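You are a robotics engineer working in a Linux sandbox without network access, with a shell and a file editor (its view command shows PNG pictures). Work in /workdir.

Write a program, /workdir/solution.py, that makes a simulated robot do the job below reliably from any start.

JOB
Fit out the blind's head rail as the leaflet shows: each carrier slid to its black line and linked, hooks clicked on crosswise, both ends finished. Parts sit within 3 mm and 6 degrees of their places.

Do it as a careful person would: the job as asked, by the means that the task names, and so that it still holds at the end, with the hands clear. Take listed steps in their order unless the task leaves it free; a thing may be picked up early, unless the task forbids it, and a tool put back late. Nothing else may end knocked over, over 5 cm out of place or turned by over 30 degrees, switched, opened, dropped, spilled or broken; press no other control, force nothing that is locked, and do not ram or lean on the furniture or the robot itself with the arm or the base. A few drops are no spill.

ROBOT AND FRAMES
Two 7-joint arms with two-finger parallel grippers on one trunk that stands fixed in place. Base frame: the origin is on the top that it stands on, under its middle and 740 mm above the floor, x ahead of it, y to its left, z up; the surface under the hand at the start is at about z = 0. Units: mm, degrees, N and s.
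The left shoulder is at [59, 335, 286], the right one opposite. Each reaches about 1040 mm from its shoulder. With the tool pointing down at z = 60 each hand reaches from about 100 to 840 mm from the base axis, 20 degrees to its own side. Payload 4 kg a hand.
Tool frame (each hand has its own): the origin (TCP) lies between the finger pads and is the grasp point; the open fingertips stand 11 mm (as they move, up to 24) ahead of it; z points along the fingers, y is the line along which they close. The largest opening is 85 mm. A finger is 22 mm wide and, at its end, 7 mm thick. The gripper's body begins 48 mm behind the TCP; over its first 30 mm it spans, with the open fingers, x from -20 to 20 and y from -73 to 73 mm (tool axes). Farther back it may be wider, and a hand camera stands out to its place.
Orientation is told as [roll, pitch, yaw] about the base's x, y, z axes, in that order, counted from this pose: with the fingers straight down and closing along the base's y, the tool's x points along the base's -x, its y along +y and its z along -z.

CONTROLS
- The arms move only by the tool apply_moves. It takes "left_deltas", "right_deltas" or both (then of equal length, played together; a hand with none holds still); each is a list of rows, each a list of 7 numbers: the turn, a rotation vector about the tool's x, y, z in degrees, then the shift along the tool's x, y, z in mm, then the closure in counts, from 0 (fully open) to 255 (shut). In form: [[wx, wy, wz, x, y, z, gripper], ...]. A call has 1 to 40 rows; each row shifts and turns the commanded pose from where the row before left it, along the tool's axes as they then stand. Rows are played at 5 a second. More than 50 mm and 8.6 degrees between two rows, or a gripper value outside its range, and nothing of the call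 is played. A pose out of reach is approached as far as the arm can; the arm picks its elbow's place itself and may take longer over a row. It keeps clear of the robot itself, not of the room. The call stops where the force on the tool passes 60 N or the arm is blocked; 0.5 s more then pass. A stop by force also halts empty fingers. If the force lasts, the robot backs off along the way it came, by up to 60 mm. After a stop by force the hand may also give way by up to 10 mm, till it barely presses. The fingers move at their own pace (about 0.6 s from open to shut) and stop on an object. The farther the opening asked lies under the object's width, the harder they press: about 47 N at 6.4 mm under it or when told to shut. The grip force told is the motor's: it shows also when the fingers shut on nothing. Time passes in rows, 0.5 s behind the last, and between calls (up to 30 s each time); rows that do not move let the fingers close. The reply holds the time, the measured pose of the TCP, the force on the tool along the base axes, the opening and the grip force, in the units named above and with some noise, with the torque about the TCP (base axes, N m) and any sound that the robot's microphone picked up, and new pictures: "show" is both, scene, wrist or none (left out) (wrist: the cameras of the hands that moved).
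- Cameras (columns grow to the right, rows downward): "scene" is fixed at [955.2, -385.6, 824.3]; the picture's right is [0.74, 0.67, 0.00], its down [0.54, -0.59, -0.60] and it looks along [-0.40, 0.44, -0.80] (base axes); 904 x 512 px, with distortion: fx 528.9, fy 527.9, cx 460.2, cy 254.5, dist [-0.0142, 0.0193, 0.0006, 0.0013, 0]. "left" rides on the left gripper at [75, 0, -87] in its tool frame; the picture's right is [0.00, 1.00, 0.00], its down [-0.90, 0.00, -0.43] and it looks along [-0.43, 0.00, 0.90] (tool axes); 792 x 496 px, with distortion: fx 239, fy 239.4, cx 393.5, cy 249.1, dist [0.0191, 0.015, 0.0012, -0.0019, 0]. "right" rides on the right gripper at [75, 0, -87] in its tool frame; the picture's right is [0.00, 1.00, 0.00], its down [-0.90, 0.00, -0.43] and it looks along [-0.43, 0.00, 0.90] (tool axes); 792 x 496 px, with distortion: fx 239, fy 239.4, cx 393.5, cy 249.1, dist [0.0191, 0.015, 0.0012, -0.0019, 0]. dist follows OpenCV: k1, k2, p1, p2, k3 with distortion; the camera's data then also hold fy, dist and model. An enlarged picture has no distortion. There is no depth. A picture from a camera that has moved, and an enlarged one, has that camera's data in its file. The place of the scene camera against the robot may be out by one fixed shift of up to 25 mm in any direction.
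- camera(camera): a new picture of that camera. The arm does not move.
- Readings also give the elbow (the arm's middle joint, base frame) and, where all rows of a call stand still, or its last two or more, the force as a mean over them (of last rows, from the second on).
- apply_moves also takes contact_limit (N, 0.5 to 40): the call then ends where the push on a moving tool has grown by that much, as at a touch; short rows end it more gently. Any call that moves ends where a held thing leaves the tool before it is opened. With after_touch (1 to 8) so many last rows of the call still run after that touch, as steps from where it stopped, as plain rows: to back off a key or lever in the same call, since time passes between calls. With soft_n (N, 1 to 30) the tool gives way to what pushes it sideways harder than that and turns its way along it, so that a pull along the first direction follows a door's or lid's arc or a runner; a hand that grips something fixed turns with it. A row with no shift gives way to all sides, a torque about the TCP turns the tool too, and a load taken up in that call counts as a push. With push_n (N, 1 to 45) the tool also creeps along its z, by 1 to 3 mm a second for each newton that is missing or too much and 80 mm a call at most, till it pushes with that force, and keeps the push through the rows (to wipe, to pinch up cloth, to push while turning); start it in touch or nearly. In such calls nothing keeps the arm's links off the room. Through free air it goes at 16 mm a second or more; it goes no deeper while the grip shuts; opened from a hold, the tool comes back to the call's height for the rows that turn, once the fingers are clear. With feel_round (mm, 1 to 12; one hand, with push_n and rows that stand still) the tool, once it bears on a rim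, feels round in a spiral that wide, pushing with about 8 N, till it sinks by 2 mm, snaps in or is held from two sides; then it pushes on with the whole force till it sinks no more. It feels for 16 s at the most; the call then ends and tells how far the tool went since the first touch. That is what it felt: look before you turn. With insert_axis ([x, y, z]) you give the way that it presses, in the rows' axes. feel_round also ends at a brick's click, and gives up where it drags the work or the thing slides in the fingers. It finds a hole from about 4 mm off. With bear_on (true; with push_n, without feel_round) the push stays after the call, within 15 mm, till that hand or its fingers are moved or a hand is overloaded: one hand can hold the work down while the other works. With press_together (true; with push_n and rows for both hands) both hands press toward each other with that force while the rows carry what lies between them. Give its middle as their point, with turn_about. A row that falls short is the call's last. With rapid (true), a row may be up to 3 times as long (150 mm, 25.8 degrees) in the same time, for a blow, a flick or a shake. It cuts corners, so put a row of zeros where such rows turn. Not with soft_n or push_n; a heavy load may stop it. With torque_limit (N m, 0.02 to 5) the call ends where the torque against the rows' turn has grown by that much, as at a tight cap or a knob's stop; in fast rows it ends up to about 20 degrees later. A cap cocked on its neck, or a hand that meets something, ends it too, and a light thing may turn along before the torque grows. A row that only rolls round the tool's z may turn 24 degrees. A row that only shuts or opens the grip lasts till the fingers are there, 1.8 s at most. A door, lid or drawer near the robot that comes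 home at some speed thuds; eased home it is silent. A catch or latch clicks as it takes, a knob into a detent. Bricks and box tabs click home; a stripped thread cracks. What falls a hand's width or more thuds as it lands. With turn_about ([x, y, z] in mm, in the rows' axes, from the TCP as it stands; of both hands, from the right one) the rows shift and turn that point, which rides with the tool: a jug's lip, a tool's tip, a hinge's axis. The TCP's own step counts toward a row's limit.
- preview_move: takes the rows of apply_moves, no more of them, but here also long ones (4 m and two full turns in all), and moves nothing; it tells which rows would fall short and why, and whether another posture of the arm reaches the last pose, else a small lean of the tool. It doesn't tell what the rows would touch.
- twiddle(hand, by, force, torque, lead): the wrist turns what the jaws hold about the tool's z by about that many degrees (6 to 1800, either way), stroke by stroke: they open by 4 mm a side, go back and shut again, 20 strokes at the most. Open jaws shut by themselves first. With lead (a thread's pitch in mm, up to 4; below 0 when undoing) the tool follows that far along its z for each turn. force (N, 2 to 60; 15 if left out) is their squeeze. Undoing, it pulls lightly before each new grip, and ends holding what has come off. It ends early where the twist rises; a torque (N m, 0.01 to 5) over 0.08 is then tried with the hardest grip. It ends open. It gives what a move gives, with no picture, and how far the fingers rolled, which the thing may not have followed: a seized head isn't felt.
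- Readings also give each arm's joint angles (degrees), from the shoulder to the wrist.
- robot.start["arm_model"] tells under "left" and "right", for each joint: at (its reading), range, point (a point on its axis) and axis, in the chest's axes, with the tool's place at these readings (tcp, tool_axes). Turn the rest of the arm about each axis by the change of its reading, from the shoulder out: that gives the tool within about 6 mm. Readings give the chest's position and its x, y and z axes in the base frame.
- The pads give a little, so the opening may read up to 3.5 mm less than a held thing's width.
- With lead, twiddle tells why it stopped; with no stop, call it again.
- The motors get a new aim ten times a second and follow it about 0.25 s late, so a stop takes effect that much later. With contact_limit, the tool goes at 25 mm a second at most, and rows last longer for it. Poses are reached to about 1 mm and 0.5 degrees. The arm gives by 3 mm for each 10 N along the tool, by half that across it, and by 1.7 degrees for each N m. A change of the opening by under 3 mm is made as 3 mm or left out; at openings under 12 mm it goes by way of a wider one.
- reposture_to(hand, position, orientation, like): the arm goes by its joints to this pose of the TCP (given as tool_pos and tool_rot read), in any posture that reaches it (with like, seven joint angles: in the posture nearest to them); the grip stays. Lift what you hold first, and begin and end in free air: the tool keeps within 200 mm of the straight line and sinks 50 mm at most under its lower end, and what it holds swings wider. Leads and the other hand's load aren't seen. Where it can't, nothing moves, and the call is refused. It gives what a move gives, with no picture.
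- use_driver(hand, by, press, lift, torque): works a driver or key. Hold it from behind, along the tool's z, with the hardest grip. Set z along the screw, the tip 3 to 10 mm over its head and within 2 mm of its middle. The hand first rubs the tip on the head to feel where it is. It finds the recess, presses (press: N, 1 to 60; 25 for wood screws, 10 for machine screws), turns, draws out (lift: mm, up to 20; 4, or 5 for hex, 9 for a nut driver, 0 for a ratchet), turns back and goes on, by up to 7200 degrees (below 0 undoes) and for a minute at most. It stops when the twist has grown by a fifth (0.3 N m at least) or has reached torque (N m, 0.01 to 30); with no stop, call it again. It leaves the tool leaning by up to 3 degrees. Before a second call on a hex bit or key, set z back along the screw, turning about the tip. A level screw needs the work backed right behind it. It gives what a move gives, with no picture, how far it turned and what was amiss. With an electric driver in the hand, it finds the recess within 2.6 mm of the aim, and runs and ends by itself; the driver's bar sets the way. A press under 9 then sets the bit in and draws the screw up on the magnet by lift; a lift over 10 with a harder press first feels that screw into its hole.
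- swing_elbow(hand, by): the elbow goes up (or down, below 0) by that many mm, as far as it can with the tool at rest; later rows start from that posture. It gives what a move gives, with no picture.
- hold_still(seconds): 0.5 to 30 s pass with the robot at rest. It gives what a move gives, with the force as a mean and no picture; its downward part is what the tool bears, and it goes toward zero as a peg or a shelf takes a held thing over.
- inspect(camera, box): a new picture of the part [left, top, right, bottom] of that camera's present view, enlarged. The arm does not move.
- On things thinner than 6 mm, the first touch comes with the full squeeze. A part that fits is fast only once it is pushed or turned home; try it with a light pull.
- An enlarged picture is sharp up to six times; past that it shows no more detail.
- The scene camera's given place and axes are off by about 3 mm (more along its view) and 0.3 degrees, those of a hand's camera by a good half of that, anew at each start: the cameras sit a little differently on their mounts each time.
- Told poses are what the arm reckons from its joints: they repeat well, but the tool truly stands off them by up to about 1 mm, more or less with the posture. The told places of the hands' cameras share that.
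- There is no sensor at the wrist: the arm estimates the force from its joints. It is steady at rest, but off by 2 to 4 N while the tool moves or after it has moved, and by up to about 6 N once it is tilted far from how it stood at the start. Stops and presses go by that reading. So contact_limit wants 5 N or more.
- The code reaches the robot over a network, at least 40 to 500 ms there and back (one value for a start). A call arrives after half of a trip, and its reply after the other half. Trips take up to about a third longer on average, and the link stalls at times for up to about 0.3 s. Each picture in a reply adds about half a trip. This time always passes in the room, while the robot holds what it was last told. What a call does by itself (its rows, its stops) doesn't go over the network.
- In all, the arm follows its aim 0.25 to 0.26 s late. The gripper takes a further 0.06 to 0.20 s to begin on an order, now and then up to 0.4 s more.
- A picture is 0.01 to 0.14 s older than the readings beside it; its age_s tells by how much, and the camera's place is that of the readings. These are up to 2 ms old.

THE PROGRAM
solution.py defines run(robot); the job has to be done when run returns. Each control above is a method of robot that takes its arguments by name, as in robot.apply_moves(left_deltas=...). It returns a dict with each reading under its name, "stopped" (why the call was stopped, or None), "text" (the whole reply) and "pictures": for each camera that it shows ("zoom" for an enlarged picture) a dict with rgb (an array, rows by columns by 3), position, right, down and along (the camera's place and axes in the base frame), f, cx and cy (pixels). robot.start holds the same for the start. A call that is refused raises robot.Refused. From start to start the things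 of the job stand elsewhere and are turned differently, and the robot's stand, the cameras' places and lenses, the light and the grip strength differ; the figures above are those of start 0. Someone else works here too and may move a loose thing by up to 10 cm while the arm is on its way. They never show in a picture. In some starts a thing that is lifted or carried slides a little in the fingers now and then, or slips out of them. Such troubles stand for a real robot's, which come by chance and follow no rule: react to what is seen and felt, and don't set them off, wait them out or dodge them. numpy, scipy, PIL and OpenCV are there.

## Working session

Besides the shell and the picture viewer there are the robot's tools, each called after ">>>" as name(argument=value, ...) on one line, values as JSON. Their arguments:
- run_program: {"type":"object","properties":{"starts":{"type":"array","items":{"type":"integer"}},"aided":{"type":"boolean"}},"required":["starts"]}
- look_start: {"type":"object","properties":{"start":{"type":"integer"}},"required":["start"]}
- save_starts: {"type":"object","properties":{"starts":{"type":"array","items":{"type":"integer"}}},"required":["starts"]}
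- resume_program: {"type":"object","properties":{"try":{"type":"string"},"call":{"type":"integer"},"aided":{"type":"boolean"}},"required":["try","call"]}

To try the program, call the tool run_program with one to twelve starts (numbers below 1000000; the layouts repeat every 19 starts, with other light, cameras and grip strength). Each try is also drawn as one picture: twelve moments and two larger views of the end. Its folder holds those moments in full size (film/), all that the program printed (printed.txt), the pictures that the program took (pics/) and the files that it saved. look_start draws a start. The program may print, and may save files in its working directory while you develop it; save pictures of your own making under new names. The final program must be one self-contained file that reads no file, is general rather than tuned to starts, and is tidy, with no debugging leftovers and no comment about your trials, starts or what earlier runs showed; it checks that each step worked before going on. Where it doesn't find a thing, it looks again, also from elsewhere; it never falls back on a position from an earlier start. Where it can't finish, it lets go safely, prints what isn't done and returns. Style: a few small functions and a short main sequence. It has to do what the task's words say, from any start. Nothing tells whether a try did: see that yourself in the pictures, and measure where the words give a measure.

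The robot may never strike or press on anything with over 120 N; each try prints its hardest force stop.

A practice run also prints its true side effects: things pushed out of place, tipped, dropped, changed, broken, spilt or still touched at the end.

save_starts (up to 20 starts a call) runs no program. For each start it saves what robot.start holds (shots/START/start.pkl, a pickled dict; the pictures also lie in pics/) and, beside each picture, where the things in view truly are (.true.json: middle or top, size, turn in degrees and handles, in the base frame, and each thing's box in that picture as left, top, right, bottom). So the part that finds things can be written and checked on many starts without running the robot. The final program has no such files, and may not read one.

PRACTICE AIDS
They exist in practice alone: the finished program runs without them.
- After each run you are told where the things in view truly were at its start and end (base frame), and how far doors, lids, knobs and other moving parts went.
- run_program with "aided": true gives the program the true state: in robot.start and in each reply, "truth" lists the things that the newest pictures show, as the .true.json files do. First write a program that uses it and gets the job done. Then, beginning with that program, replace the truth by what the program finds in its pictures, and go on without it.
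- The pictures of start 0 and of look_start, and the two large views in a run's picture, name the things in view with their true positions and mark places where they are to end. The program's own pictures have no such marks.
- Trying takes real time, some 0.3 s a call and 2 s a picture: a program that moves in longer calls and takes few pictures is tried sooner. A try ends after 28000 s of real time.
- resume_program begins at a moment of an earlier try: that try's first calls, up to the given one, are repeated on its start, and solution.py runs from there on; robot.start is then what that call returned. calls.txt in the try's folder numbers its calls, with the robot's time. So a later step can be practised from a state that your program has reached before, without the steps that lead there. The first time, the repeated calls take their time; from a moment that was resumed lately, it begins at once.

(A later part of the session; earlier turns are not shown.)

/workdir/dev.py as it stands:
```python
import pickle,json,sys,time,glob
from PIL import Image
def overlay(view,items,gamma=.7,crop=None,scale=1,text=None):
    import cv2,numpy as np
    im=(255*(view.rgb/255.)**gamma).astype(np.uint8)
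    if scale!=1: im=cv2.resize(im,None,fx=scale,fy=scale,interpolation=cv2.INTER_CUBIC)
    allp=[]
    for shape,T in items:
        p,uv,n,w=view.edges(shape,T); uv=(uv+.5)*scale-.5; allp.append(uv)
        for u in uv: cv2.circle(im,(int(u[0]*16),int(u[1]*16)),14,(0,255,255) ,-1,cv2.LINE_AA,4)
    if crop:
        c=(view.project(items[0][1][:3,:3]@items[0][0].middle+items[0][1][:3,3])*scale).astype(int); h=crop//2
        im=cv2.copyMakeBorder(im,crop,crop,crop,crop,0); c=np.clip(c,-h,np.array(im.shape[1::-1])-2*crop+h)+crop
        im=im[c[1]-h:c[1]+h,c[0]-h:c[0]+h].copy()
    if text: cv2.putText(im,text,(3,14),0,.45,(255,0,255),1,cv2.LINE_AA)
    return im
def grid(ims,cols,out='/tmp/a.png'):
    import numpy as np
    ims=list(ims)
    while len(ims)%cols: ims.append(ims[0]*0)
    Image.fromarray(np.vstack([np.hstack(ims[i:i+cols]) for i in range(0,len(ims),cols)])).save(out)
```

View /workdir/start0/pics/000_scene.png

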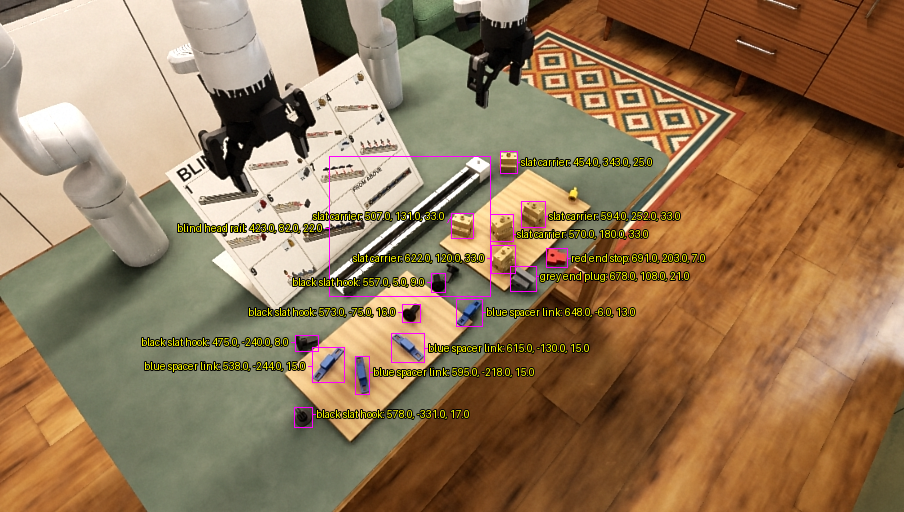

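```bash
cd /workdir; ls runs | tail -8; ls runs/021_start76 | head -30; ls runs/021_start76/pics | head; sed -n 1,75p runs/021_start76/log.txt | cut -c1-170; cat off.py
```

```text
020_start70
020_start71
020_start72
020_start73
020_start74
020_start75
021_start76
021_start78
calls.txt
film
film.png
log.txt
pics
printed.txt
solution.py
state0.pkl
state141.pkl
state146.pkl
state163.pkl
state210.pkl
state22.pkl
state248.pkl
state85.pkl
survey163.pkl
survey22.pkl
v001_26_look.jpg
v002_34_rail.jpg
v003_40_rail.jpg
v004_40_carrier.jpg
v005_47_rail.jpg
v006_52_rail.jpg
v007_52_carrier.jpg
v008_59_rail.jpg
v009_65_rail.jpg
v010_65_carrier.jpg
v011_67_rail.jpg
v012_67_carrier.jpg
v013_69_rail.jpg
000_left.json
000_left.png
000_right.json
000_right.png
000_scene.json
000_scene.png
006_zoom.json
006_zoom.png
008_zoom.json
008_zoom.png
[0] MAKE_SAFE
[0] SURVEY
[1]          r [ 229.9 -600.   300. ] e [-0.1  0.   0. ] 0.2 F [-1.1 -0.6 -0.7] w 85.2 p [451  72  -1]  
[2]          l [590.1 219.9 334.6] e [ 0.1 -0.1 -0.4] 0.1 F [ 0.2 -1.1  0.1] w 85.2 p [651  91 -12]  
[3]          fingers 50 50.5 [ 0.1 -1.  -0.1]
[4]     fit None 0.87 [-2.4  2.8  6.8 -0.  -0.   0. ]
[5]          fingers 85.2 85.2 [ 0.1 -1.1  0. ]
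[8]          l [305.2 220.  334.9] e [ 0.2  0.  -0.1] 0.0 F [ 1.  -0.3  0.1] w 85.2 p [450  79 -25]  
[9]          fingers 85.2 85.2 [ 0.9 -0.1  0.1]
[12]          l [230.2 600.8 300. ] e [0.2 0.8 0. ] 0.2 F [-0.5 -0.6  0.6] w 85.2 p [452  72   1]  
[13]          r [ 589.8 -219.3  333.6] e [-0.2  0.7 -1.4] 0.2 F [ 0.8 -1.7 -1.3] w 85.2 p [650  91  12]  
[14]          fingers 50 50.0 [ 0.7 -1.7 -1.3]
[15]     fit None 0.87 [-2.4 -0.8  4.1 -0.   0.   0. ]
[16]          fingers 85.2 85.2 [ 0.9 -1.7 -1.1]
[19]          r [ 305.2 -220.2  333.8] e [ 0.2 -0.2 -1.2] 0.1 F [ 0.  -1.9  0.9] w 85.2 p [448  79  25]  
[20]          fingers 85.2 85.2 [ 0.  -1.9  0.6]
[22] stock [422.  297.2] [('ca', 505, 131, 30), ('ca', 453, 344, 21), ('ca', 624, 119, 30), ('ca', 596, 252, 31), ('ca', 571, 179, 31), ('st', 690, 203, 3), ('li', 646, -
[22] DO_STEP 0
[22]   plan carrier [505.8 131.2  30.4] right cost 0.8 w 19 tilt 0 -> FINAL 0 crowd 0.0 1.0s
[23]          r [538.2  78.1 135.5] e [-0.2  0.4  0.1] 0.2 F [-0.6 -1.2  0.8] w 85.2 p [651  72 -19]  
[25]          r [442.9 132.5 135.1] e [-0.2 -0.2 -0.3] 0.2 F [-0.7 -2.2  0.5] w 85.2 p [624  67  -9]  
[26]     seen carrier 0.77 [507.7 130.8  32.4] was [505.8 131.2  30.4] tilt 0 low 7.8
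[26]   plan carrier [507.7 130.8  32.4] right cost 0.8 w 19 tilt 0 -> FINAL 0 crowd 0.0 0.1s
[27]          fingers 28.0 28.8 [-1.  -1.7 -0.5]
[28]          r [508.2 130.7 111.9] e [ 0.5  0.1 -0.1] 0.2 F [-0.6 -1.3 -0.8] w 28.8 p [660  71  26]  
[29]          r [507.7 130.7  87.6] e [-0.   0.1 -0.2] 0.2 F [-1.3 -1.3  0.7] w 28.8 p [655  68  26]  
[30]          r [507.7 130.9  58.1] e [-0.   0.2  0.3] 0.2 F [-0.9 -1.2 -0.2] w 28.8 p [651  65  26]  
[31]          fingers 0 18.8 [-0.7 -1.4  0.4]
[32]          r [ 429.4 -164.6  143.2] e [-0.8  0.1 -0.8] 0.2 F [ 0.5 -0.8 -0.3] w 18.8 p [440  47 -66]  
[33]          r [ 430.4 -164.5   73.9] e [ 0.2  0.2 -0.9] 0.1 F [ 0.6 -1.  -1.3] w 18.8 p [419  35 -66]  
[34]     fit rail 0.97 [-0.5 -0.9  0.  -0.   0.  -0. ]
[34]     fit rail 0.82 [ 0. -0.  0.  0.  0. -0.]
[35]          r [ 429.1 -164.2   50.1] e [0.1 0.1 0.3] 0.1 F [ 0.2 -1.5  0.2] w 18.8 p [413  31 -66]  
[36]          fingers 28.0 28.0 [ 0.2 -1.4  0.4]
[37]          r [ 429.1 -164.3   50.1] e [ 0.1 -0.   0.3] 0.1 F [ 0.3 -1.4  0.3] w 28.0 p [413  31 -66]  
[38]          fingers 0 18.8 [ 0.3 -1.3  0.5]
[39]          r [ 429.1 -164.1   53.6] e [ 0.1  0.2 -0.2] 0.2 F [-0.2 -0.9 -1.9] w 18.8 p [413  31 -66]  
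[40]     fit rail 0.97 [ 0.4 -0.4 -0.   0.  -0.   0.1]
[40]     fit rail 0.81 [-0.1  0.3  0.   0.   0.  -0. ]
[40]     fit carrier 0.71 [ 0.3 -0.   0.1 -0.   0.   0. ]
[41]          r [ 429.1 -154.8   53.7] e [ 0.2 -0.5 -0.1] 0.1 F [-1.1 -1.9 -1.2] w 18.8 p [417  32 -65]  
[42]          r [ 429.1 -155.    53.8] e [ 0.2 -0.7 -0. ] 0.1 F [-1.  -1.7 -1.2] w 18.8 p [417  32 -65]  
[43]          r [ 429.1 -155.    53.8] e [ 0.2 -0.7 -0. ] 0.1 F [-0.9 -1.8 -1.3] w 18.8 p [417  32 -65]  
[44]          r [ 429.1 -153.3   53.5] e [ 0.2  1.  -0.3] 0.4 F [-0.5 -2.1 -0.8] w 18.8 p [418  32 -64]  
[45]          r [ 428.4 -154.2   54.8] e [-0.5  0.1  1. ] 0.1 F [-1.5 -1.2 -0.9] w 18.8 p [417  32 -65]  
[46]          r [ 428.6 -112.2   53.4] e [ 0.4  0.1 -0.4] 0.1 F [-1.3 -1.4  0.2] w 18.8 p [437  34 -60]  
[47]     fit rail 0.9 [-4.  -1.5 -0.   0.  -0.   0.3]
[47]     fit rail 0.83 [ 0.   0.1 -0.   0.  -0.  -0. ]
[48]          r [ 430.5 -163.3   53.9] e [ 0.2 -0.   0.1] 0.4 F [-1.8 -1.   0.3] w 18.8 p [417  32 -66]  
[49]          r [ 429.9 -158.3   53.6] e [-0.3 -0.  -0.7] 0.6 F [-0.8 -1.7 -0.2] w 18.8 p [416  32 -67]  
[50]          r [ 431.  -158.    54.5] e [0.8 0.3 0.2] 0.4 F [ 0.  -2.1  0.4] w 18.8 p [420  33 -66]  
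[51]          r [ 430.1 -158.6   54.4] e [-0.1 -0.3  0.1] 0.3 F [-0.4 -1.5 -0.9] w 18.8 p [416  32 -66]  
[52]     fit rail 0.97 [-0.1  1.5  0.   0.   0.  -0.2]
[52]     fit rail 0.82 [-0.1  0.3  0.   0.   0.  -0. ]
[52]     fit carrier 0.72 [-0.   0.   0.1 -0.   0.   0. ]
[53]          r [ 429.1 -148.4   54.3] e [-0.6 -0.2 -0. ] 0.2 F [-0.2 -0.9 -1. ] w 18.8 p [420  32 -64]  
[54]          r [ 429.8 -147.8   54. ] e [ 0.1  0.4 -0.3] 0.4 F [ 0.2 -1.1 -1.1] w 18.8 p [423  33 -64]  
[55]          r [ 430.6 -148.6   54.6] e [ 0.9 -0.4  0.3] 0.2 F [-0.6 -1.1 -0.6] w 18.8 p [421  32 -64]  
[56]          r [ 429.8 -147.6   54.3] e [ 0.1  0.6 -0. ] 0.2 F [ 0.4 -0.5 -1.5] w 18.8 p [421  32 -64]  
[57]          r [ 429.4 -148.2   54.5] e [-0.3 -0.   0.2] 0.4 F [-0.3 -0.9 -1. ] w 18.8 p [423  33 -64]  
[58]          r [ 428.5 -106.1   54.4] e [-0.5  0.1  0.1] 0.2 F [ 0.6 -0.3 -2.5] w 18.8 p [442  35 -59]  
[59]     fit rail 0.96 [-1.6 -1.2 -0.   0.  -0.   0.1]
[59]     fit rail 0.82 [ 0.  -0.4 -0.   0.  -0.   0.1]
[60]          fingers 28.0 27.5 [-0.2 -2.1  0.1]
[61]          r [ 429.  -106.1   84.7] e [0.  0.1 0.4] 0.1 F [-1.6 -0.9 -0.9] w 27.5 p [447  39 -59]  
[61] PUSH_HOME 0
[62]          r [ 429.3 -140.9  112.5] e [0.1 0.3 0.5] 0.2 F [-0.5 -2.6 -0.7] w 27.5 p [438  42 -63]  
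[63]          r [ 428.9 -141.7   90. ] e [-0.3 -0.5 -0.8] 0.4 F [-0.6 -0.8  0.7] w 27.5 p [432  39 -64]  
[64]          fingers 0 0.0 [-0.6 -1.   0.5]
[65]     fit rail 0.97 [-0.3  0.1 -0.   0.  -0.   0. ]
[65]     fit rail 0.83 [ 0.   0.5 -0.   0.  -0.  -0.1]
[65]     fit carrier 0.84 [-0.4  0.3  0.   0.   0.  -0. ]
[66]          r [426.8 -19.4  45.8] e [-0.3  0.1 -0. ] 0.2 F [-1.3 -1.1 -0.2] w 0.0 p [490  40 -51]  
[67]     fit rail 0.97 [ 0.3 -0.3 -0.   0.  -0.  -0. ]
[67]     fit rail 0.84 [-0.   0.1 -0.   0.  -0.  -0. ]
import os; os.environ['OPENBLAS_NUM_THREADS']='1'
import glob,sys
exec(''.join(open(f).read() for f in sorted(glob.glob('src/*.py'))))
from dev import *
DBG=os.environ.get("DBG")
np.set_printoptions(precision=2,suppress=True,linewidth=170)
def mkview(d):
    v=View.__new__(View); v.rgb=cv2.imdecode(d['jpg'],1); v.f=d['f']; v.centre=d['centre']; v.pose=d['pose']; v.blockers=[]; v.tensors={}; v.maps={}; v.d=d; v.focus=None
    return v
def load(s): return pickle.load(open(glob.glob(f'runs/*_start{s}/data.pkl')[-1],'rb'))
def truths(s): return json.load(open(glob.glob(f'shots/{s%19}/pics/*scene*.true.json')[0]))['things']
KINDS={k.name:k for k in (CARRIER,STOP,PLUG,LINK,HOOK,EYE)}
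class Rb: pass
def bench_of(s,fresh=False):
    d=load(s); r=Rb(); r.start=d['start']; b=Bench(r); f=f'/tmp/bench{s}.pkl'
    if fresh or not os.path.exists(f):
        b.take_stock([mkview(x) for x in d['survey']])
        pickle.dump((b.rail,b.leaflet,b.table,[(x.solids,T) for x,T in b.boards],[(p.kind.name,p.T) for p in b.loose]),open(f,'wb'))
    b.rail,b.leaflet,b.table,bs,ls=pickle.load(open(f,'rb')); b.boards=[(Shape(x,step=4),T) for x,T in bs]; b.loose=[Part(KINDS[n],T) for n,T in ls]
    return b
def draw(b,extra=(),sc=.55):
    im=np.zeros((int(900*sc),int(1400*sc),3),np.uint8)
    px=lambda p: np.int32((np.asarray(p)[...,1::-1]+[700,0])*sc)
    t=cv2.resize(np.uint8(b.table>0),None,fx=CELL*sc,fy=CELL*sc); t=t[:im.shape[0]-int(50*sc),int(20*sc):int(20*sc)+im.shape[1]]; im[int(50*sc):int(50*sc)+t.shape[0]][t>0]=(40,80,40)
    def put(shape,T,c):
        for so in shape.solids: cv2.fillConvexPoly(im,cv2.convexHull(px(moved(T,so))),c)
    for x,T in b.boards: put(x,T,(130,90,40))
    put(LEAFLET,b.leaflet,(150,150,150))
    for sh,T in b.assembly(): put(sh,T,(255,255,255))
    C=dict(beige=(240,220,150),red=(255,0,0),grey=(180,180,200),blue=(60,100,255),black=(0,0,0),yellow=(255,255,0))
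    for p in b.loose: put(p.kind.shape,p.T,C[p.kind.colour])
    for at,room in extra: cv2.circle(im,tuple(map(int,px(at))),int(room*sc/3),(0,255,255))
    return im
```

```bash
cd /workdir; sed -n 75,135p runs/021_start76/log.txt | cut -c1-150; ls pics | head -50; cat runs/021_start76/printed.txt | head -30
```

```text
[67]     fit rail 0.84 [-0.   0.1 -0.   0.  -0.  -0. ]
[67]     fit carrier 0.82 [ 0.8  0.3  0.  -0.   0.  -0. ]
[68]          r [424.2  98.9  46.1] e [ 0.1 -0.6  0.2] 0.2 F [-0.7 -1.  -0.5] w 0.0 p [572  51 -41]  
[69]     fit rail 0.97 [-0.3 -0.2  0.   0.   0.   0. ]
[69]     fit rail 0.83 [ 0.   0.1  0.   0.   0.  -0. ]
[69]     fit carrier 0.85 [ 2.   0.1  0.  -0.   0.  -0. ]
[70]          r [421.8 214.8  45.4] e [ 0.1  0.4 -0.5] 0.2 F [-0.4 -0.4 -0.3] w 0.0 p [661  65 -34]  
[71]     fit rail 0.9 [ 0.2 -0.2  0.  -0.   0.  -0. ]
[71]     fit rail 0.68 [-0.1 -0.   0.  -0.   0.   0. ]
[71]     fit carrier 0.82 [ 1.5  0.2  0.  -0.   0.  -0. ]
[72]          r [421.1 217.2  45.9] e [-0.3 -0.1  0. ] 0.2 F [-1.2 -2.  -0.3] w 0.0 p [662  66 -34]  
[73]     fit rail 0.91 [ 0.3 -0.1  0.   0.   0.  -0. ]
[73]     fit rail 0.72 [-0.1  0.   0.  -0.   0.   0. ]
[73]     fit carrier 0.82 [ 2.1  0.  -0.  -0.   0.  -0. ]
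[74]          r [421.4 216.4  46.5] e [ 0.1 -0.6  0.6] 0.2 F [-0.1 -1.1  0.6] w 0.0 p [662  66 -34]  
[75]     fit rail 0.91 [-0.1  0.2  0.   0.   0.  -0. ]
[75]     fit rail 0.7 [-0.1  0.   0.   0.   0.  -0. ]
[75]     fit carrier 0.82 [ 2.1  0.  -0.  -0.   0.  -0. ]
[76]          r [421.3 217.7  46.2] e [-0.2  0.5  0.3] 0.5 F [-1.3 -0.4 -0.6] w 0.0 p [666  67 -34]  
[77]     fit rail 0.92 [-0.  -0.1  0.   0.   0.   0. ]
[77]     fit rail 0.71 [-0.1  0.   0.  -0.   0.  -0. ]
[77]     fit carrier 0.83 [ 1.3 -0.  -0.   0.   0.  -0. ]
[78]          r [421.4 217.5  45.7] e [-0.   0.2 -0.2] 0.2 F [ 0.2 -1.  -0.4] w 0.0 p [663  66 -34]  
[79]     fit rail 0.91 [ 0.1 -0.3  0.   0.   0.   0. ]
[79]     fit rail 0.7 [-0.1  0.   0.  -0.   0.  -0. ]
[79]     fit carrier 0.83 [ 1.3 -0.   0.  -0.  -0.  -0. ]
[80]          r [421.5 217.   46.4] e [ 0.3 -0.2  0.5] 0.2 F [-1.3 -3.  -0.5] w 0.0 p [663  66 -34]  
[81]     fit rail 0.92 [0.1 0.  0.  0.  0.  0. ]
[81]     fit rail 0.7 [-0.1  0.1  0.   0.   0.  -0. ]
[81]     fit carrier 0.82 [ 1.3 -0.  -0.  -0.   0.  -0. ]
[82]          r [421.6 216.9  45.4] e [ 0.3 -0.3 -0.5] 0.4 F [ 0.4 -1.  -0.9] w 0.0 p [665  67 -35]  
[83]     fit rail 0.92 [-0.1  0.1  0.  -0.   0.   0.1]
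[83]     fit rail 0.71 [-0.1  0.   0.  -0.   0.  -0. ]
[83]     fit carrier 0.83 [ 1.3 -0.   0.   0.   0.  -0. ]
[84]          r [421.2 217.4  45.3] e [-0.2  0.  -0.6] 0.1 F [ 0.4 -0.7 -0.1] w 0.0 p [663  66 -34]  
[85]          r [421.2 217.7  54.2] e [-0.1  0.3  0.7] 0.1 F [-1.  -0.6 -0.9] w 0.0 p [664  67 -34]  
[85] DO_STEP 1
[85]   plan carrier [596.6 252.7  31.3] left cost 1.6 w 19 tilt 0 -> FINAL 0 crowd 0.0 0.1s
[86]          r [ 228.4 -599.5  299.9] e [-1.6  0.5 -0.1] 0.2 F [-0.1 -0.9 -1.1] w 0.0 p [451  72   0]  
[87]          l [567.1 308.  135.4] e [ 0.5  0.3 -0.9] 0.1 F [0.7 0.1 0.7] w 85.2 p [532  55  -3]  
[89]          l [566.1 197.6 136.1] e [-0.5 -0.1 -0.2] 0.1 F [0.1 0.4 0.9] w 85.2 p [548  57 -15]  
[90]     seen carrier 0.68 [593.  252.9  31.9] was [596.6 252.7  31.3] tilt 0 low 7.3
[90]   plan carrier [593.  252.9  31.9] left cost 0.8 w 19 tilt 0 -> FINAL 0 crowd 0.0 0.1s
[91]          fingers 28.0 27.5 [ 0.8 -1.   0.9]
[92]          l [593.6 253.3 111.7] e [ 0.8  0.4 -0.3] 0.2 F [-0.5 -0.5  0.9] w 27.5 p [557  56 -10]  
[93]          l [592.2 252.2  86.9] e [-0.6 -0.7 -0.4] 0.1 F [-0.6 -1.4  1. ] w 27.5 p [550  52 -10]  
[94]          l [592.9 252.8  57. ] e [-0.  -0.1 -0.3] 0.2 F [-0.6 -1.7  2.5] w 27.5 p [545  48  -9]  
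[95]          fingers 0 18.8 [-0.4 -2.   2.4]
[96]          l [ 427.4 -156.7  142.8] e [-1.3 -0.1 -1.2] 0.3 F [0.8 0.1 0.2] w 18.8 p [ 637   70 -144]  
[97]          l [ 429.1 -156.1   74.6] e [ 0.4  0.5 -0.2] 0.3 F [ 0.6 -1.1  1.4] w 18.8 p [ 622   61 -145]  
[98]     fit rail 0.97 [-0.  -1.2  0.  -0.   0.   0. ]
[98]     fit rail 0.83 [ 0.1 -0.5  0.   0.   0.   0.1]
[99]          l [ 427.8 -156.5   49.5] e [ 0.   0.2 -0.3] 0.3 F [-0.5 -0.5  2. ] w 18.8 p [ 619   58 -145]  
[100]          fingers 28.0 27.5 [-0.3 -0.5  2.2]
[101]          l [ 427.9 -156.5   49.6] e [ 0.1  0.2 -0.2] 0.2 F [-0.5 -0.4  2.1] w 27.5 p [ 619   58 -145]  
[102]          fingers 0 18.8 [-0.5 -0.5  2.3]
[103]          l [ 428.1 -156.5   52.9] e [ 0.3  0.2 -0.3] 0.3 F [-0.3 -0.2  0.3] w 18.8 p [ 619   59 -144]  
[104]          l [ 427.1 -157.2   53.2] e [-0.7 -0.5  0. ] 0.3 F [ 0.  -0.3  0.7] w 18.8 p [ 619   59 -144]  
[105]          l [ 427.9 -156.4   52.8] e [ 0.1  0.3 -0.4] 0.3 F [-0.3 -1.1 -0.2] w 18.8 p [ 619   59 -145]  
[106]          l [ 427.9 -156.5   53. ] e [ 0.1  0.2 -0.2] 0.2 F [-0.1 -1.1 -0.2] w 18.8 p [ 619   59 -145]  
[107]     fit rail 0.97 [-0.2  0.5  0.  -0.   0.  -0. ]
Step 3: the carrier is not where it was; looking again.
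Step 5: the carrier is not where it was put; looking again.
Not fitted: carrier, end stop, end plug, link, link, link, link, hook, hook, hook, hook, hook, wand eye
```

View /workdir/runs/021_start76/v010_65_carrier.jpg

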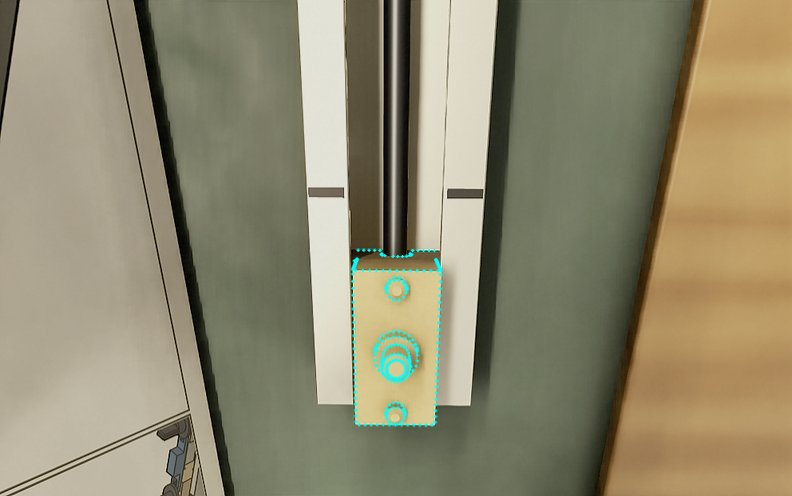

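```bash
cd /workdir; grep -n -E "^\[(25[4-9]|26[0-2])\]" runs/021_start78/log.txt | cut -c1-260; grep -E "^ *(259|260|261)\b" runs/021_start78/calls.txt | cut -c1-400; cat x1.py | head -5; grep -l "snap" runs/*/printed.txt | head
```

```text
336:[254]          fingers 28.0 27.6 [-1.   0.8 -0.4]
337:[255]          l [439.4 194.6  83.7] e [-0.  -0.   0.1] 0.3 F [ 0.   0.4 -1.4] w 27.6 p [419  36  71]  
338:[255] PUSH_HOME 3
339:[256]          l [445.4 229.3 112.1] e [ 0.1 -0.1  0.1] 0.3 F [-1.2  0.6  0.6] w 27.6 p [481  58  79]  
340:[257]          l [445.2 229.4  89.9] e [-0.1  0.  -0.4] 0.3 F [-0.4 -1.8 -1.7] w 27.6 p [475  54  80]  
341:[258]          fingers 0 0.0 [ 0.3 -0.6 -1.6]
342:[259]     fit rail 0.94 [-0.3 -1.3  0.   0.   0.   0.3]
343:[259]     fit rail 0.75 [ 0.   0.3 -0.  -0.  -0.  -0.1]
344:[259]     fit carrier 0.79 [ 0.1  0.3  0.   0.  -0.  -0. ]
345:[260]          l [444.2 201.3  45.8] e [ 1.9 82.7  0.5] 0.2 F [-1.6  0.6 -0.9] w 0.0 p [474  49  78]  stopped in row 2 (left hand): the force on the tool changed by as much as was asked; the commanded pose now lies on the row's line, as far along as the to
346:[260] TROUBLE push_home the left arm was stopped: stopped in row 2 (left hand): the force on the tool changed by as much as was asked; the commanded pose now lies on the row's line, as far along as the tool got
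347:[260] TROUBLE do_step the left arm was stopped: stopped in row 2 (left hand): the force on the tool changed by as much as was asked; the commanded pose now lies on the row's line, as far along as the tool got
348:[260] MAKE_SAFE
349:[261]          l [228.7 600.5 298.4] e [-1.3  0.5 -1.6] 0.2 F [-0.4  2.   0.5] w 0.0 p [450  72   1]  
259 458.9 s inspect
260 463.2 s apply_moves
261 468.9 s apply_moves
def run(robot):
    arms=[Arm(robot,s) for s in('left','right')]; D={'survey':[],'start':robot.start}
    def dump(v,a): return dict(jpg=cv2.imencode('.png',v.rgb)[1],pose=v.pose,f=v.f,centre=v.centre,T=a.T,side=a.side,w=a.width,mount=a.mount)
    for a in arms: a.move(pose([*a.T[:2,3],335],a.T[:3,:3]))
    for a in arms: a.move(upright_tool([645,220*a.sign,335]))
runs/014_start5/printed.txt
```

```bash
cd /workdir; sed -n '316,336p;349,380p' runs/021_start78/log.txt | cut -c1-140; grep -n -i -B6 -A6 "snap" runs/014_start5/printed.txt | cut -c1-220 | head -50
```

```text
[238]          l [657.9 105.6  88.5] e [-0.1  0.5  0.2] 0.3 F [-1.2  1.6 -1.6] w 28.1 p [654  68 -65]  
[239]          l [657.6 105.1  58.6] e [-0.2 -0.   0.3] 0.3 F [-1.2  0.7  0.3] w 28.1 p [649  65 -66]  
[240]          fingers 0 19.1 [-0.7  0.8 -1.7]
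[241]          l [439.8 246.1 143.9] e [-1.1 -0.8 -0.1] 0.2 F [-1.3  1.2  1.5] w 18.9 p [425  46  78]  
[242]          l [441.5 246.6  74.4] e [ 0.6 -0.3 -0.5] 0.3 F [-0.2  2.8  0.4] w 18.9 p [404  33  78]  
[243]     fit rail 0.97 [-0.4 -0.2  0.  -0.   0.   0.1]
[243]     fit rail 0.84 [ 0.   0.5  0.  -0.   0.  -0.1]
[244]          l [440.8 246.6  53.6] e [0.1 0.1 3.7] 0.3 F [-1.2  1.9  1.3] w 18.9 p [399  30  78]  stopped in row 2 (left hand): the force 
[245]          fingers 28.0 28.1 [-1.1  2.   1. ]
[246]          l [440.5 246.8  49.8] e [-0.2  0.3 -0.1] 0.3 F [-1.4  2.6  0. ] w 28.1 p [398  29  78]  
[247]          fingers 0 18.9 [-1.1  2.7  0.4]
[248]          l [441.  246.2  53.8] e [ 0.3 -0.3  0.3] 0.3 F [-0.3  1.8 -1.3] w 18.9 p [399  30  79]  
[249]          l [440.8 246.2  53.6] e [ 0.1 -0.3  0.1] 0.2 F [-0.2  1.9 -1.4] w 18.9 p [399  30  79]  
[250]     fit rail 0.98 [ 0.  -0.5  0.  -0.   0.   0.1]
[250]     fit rail 0.83 [ 0. -0.  0. -0.  0.  0.]
[250]     fit carrier 0.72 [-0. -0.  0.  0. -0.  0.]
[251]          l [440.  236.7  53.4] e [-0.3  0.1 -0.1] 0.2 F [-0.9  3.1 -1. ] w 18.9 p [401  30  77]  
[252]          l [439.3 194.6  53. ] e [-0.1 -0.  -0.6] 0.2 F [-1.1  1.2 -0.6] w 18.9 p [412  31  71]  
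[253]     fit rail 0.96 [ 0.3  1.8 -0.  -0.  -0.  -0.2]
[253]     fit rail 0.81 [ 0.  0. -0. -0. -0. -0.]
[254]          fingers 28.0 27.6 [-1.   0.8 -0.4]
[261]          l [228.7 600.5 298.4] e [-1.3  0.5 -1.6] 0.2 F [-0.4  2.   0.5] w 0.0 p [450  72   1]  
20-[ 0.41  0.32 41.58] [-1.1 -0.1  2.8] None []
21-[ 0.41  0.32 41.48] [-1.9 -0.5  6.1] None []
22-[ 0.51  0.32 41.48] [-2.3 -0.8  8.7] None []
23-[ 0.51  0.32 41.38] [-3.2 -1.3 13.8] None []
24-[ 0.31  0.32 41.48] [-3.8 -1.6 16.2] None []
25-[ 0.31  0.32 41.38] [-4.8 -2.  21. ] None []
26:[ 0.61  0.39 40.18] [-4.6 -2.2 21.7] None ['heard: snap']
27-[ 0.61  0.39 40.18] [-5.3 -2.7 26.2] None []
28-[ 0.67  0.39 40.18] [-5.7 -3.1 28.7] None []
29-[ 0.67  0.29 40.18] [-6.7 -3.5 33.6] None []
30-relax F [-1.5 -0.4  4.4] w 6.4 err [-0.17 -0.02  4.37]  
31-[ 0.7   0.59 40.28]
32-up F [ 0.1  0.  -0.9] w 24.8 err [0.25 0.19 2.11]  
```

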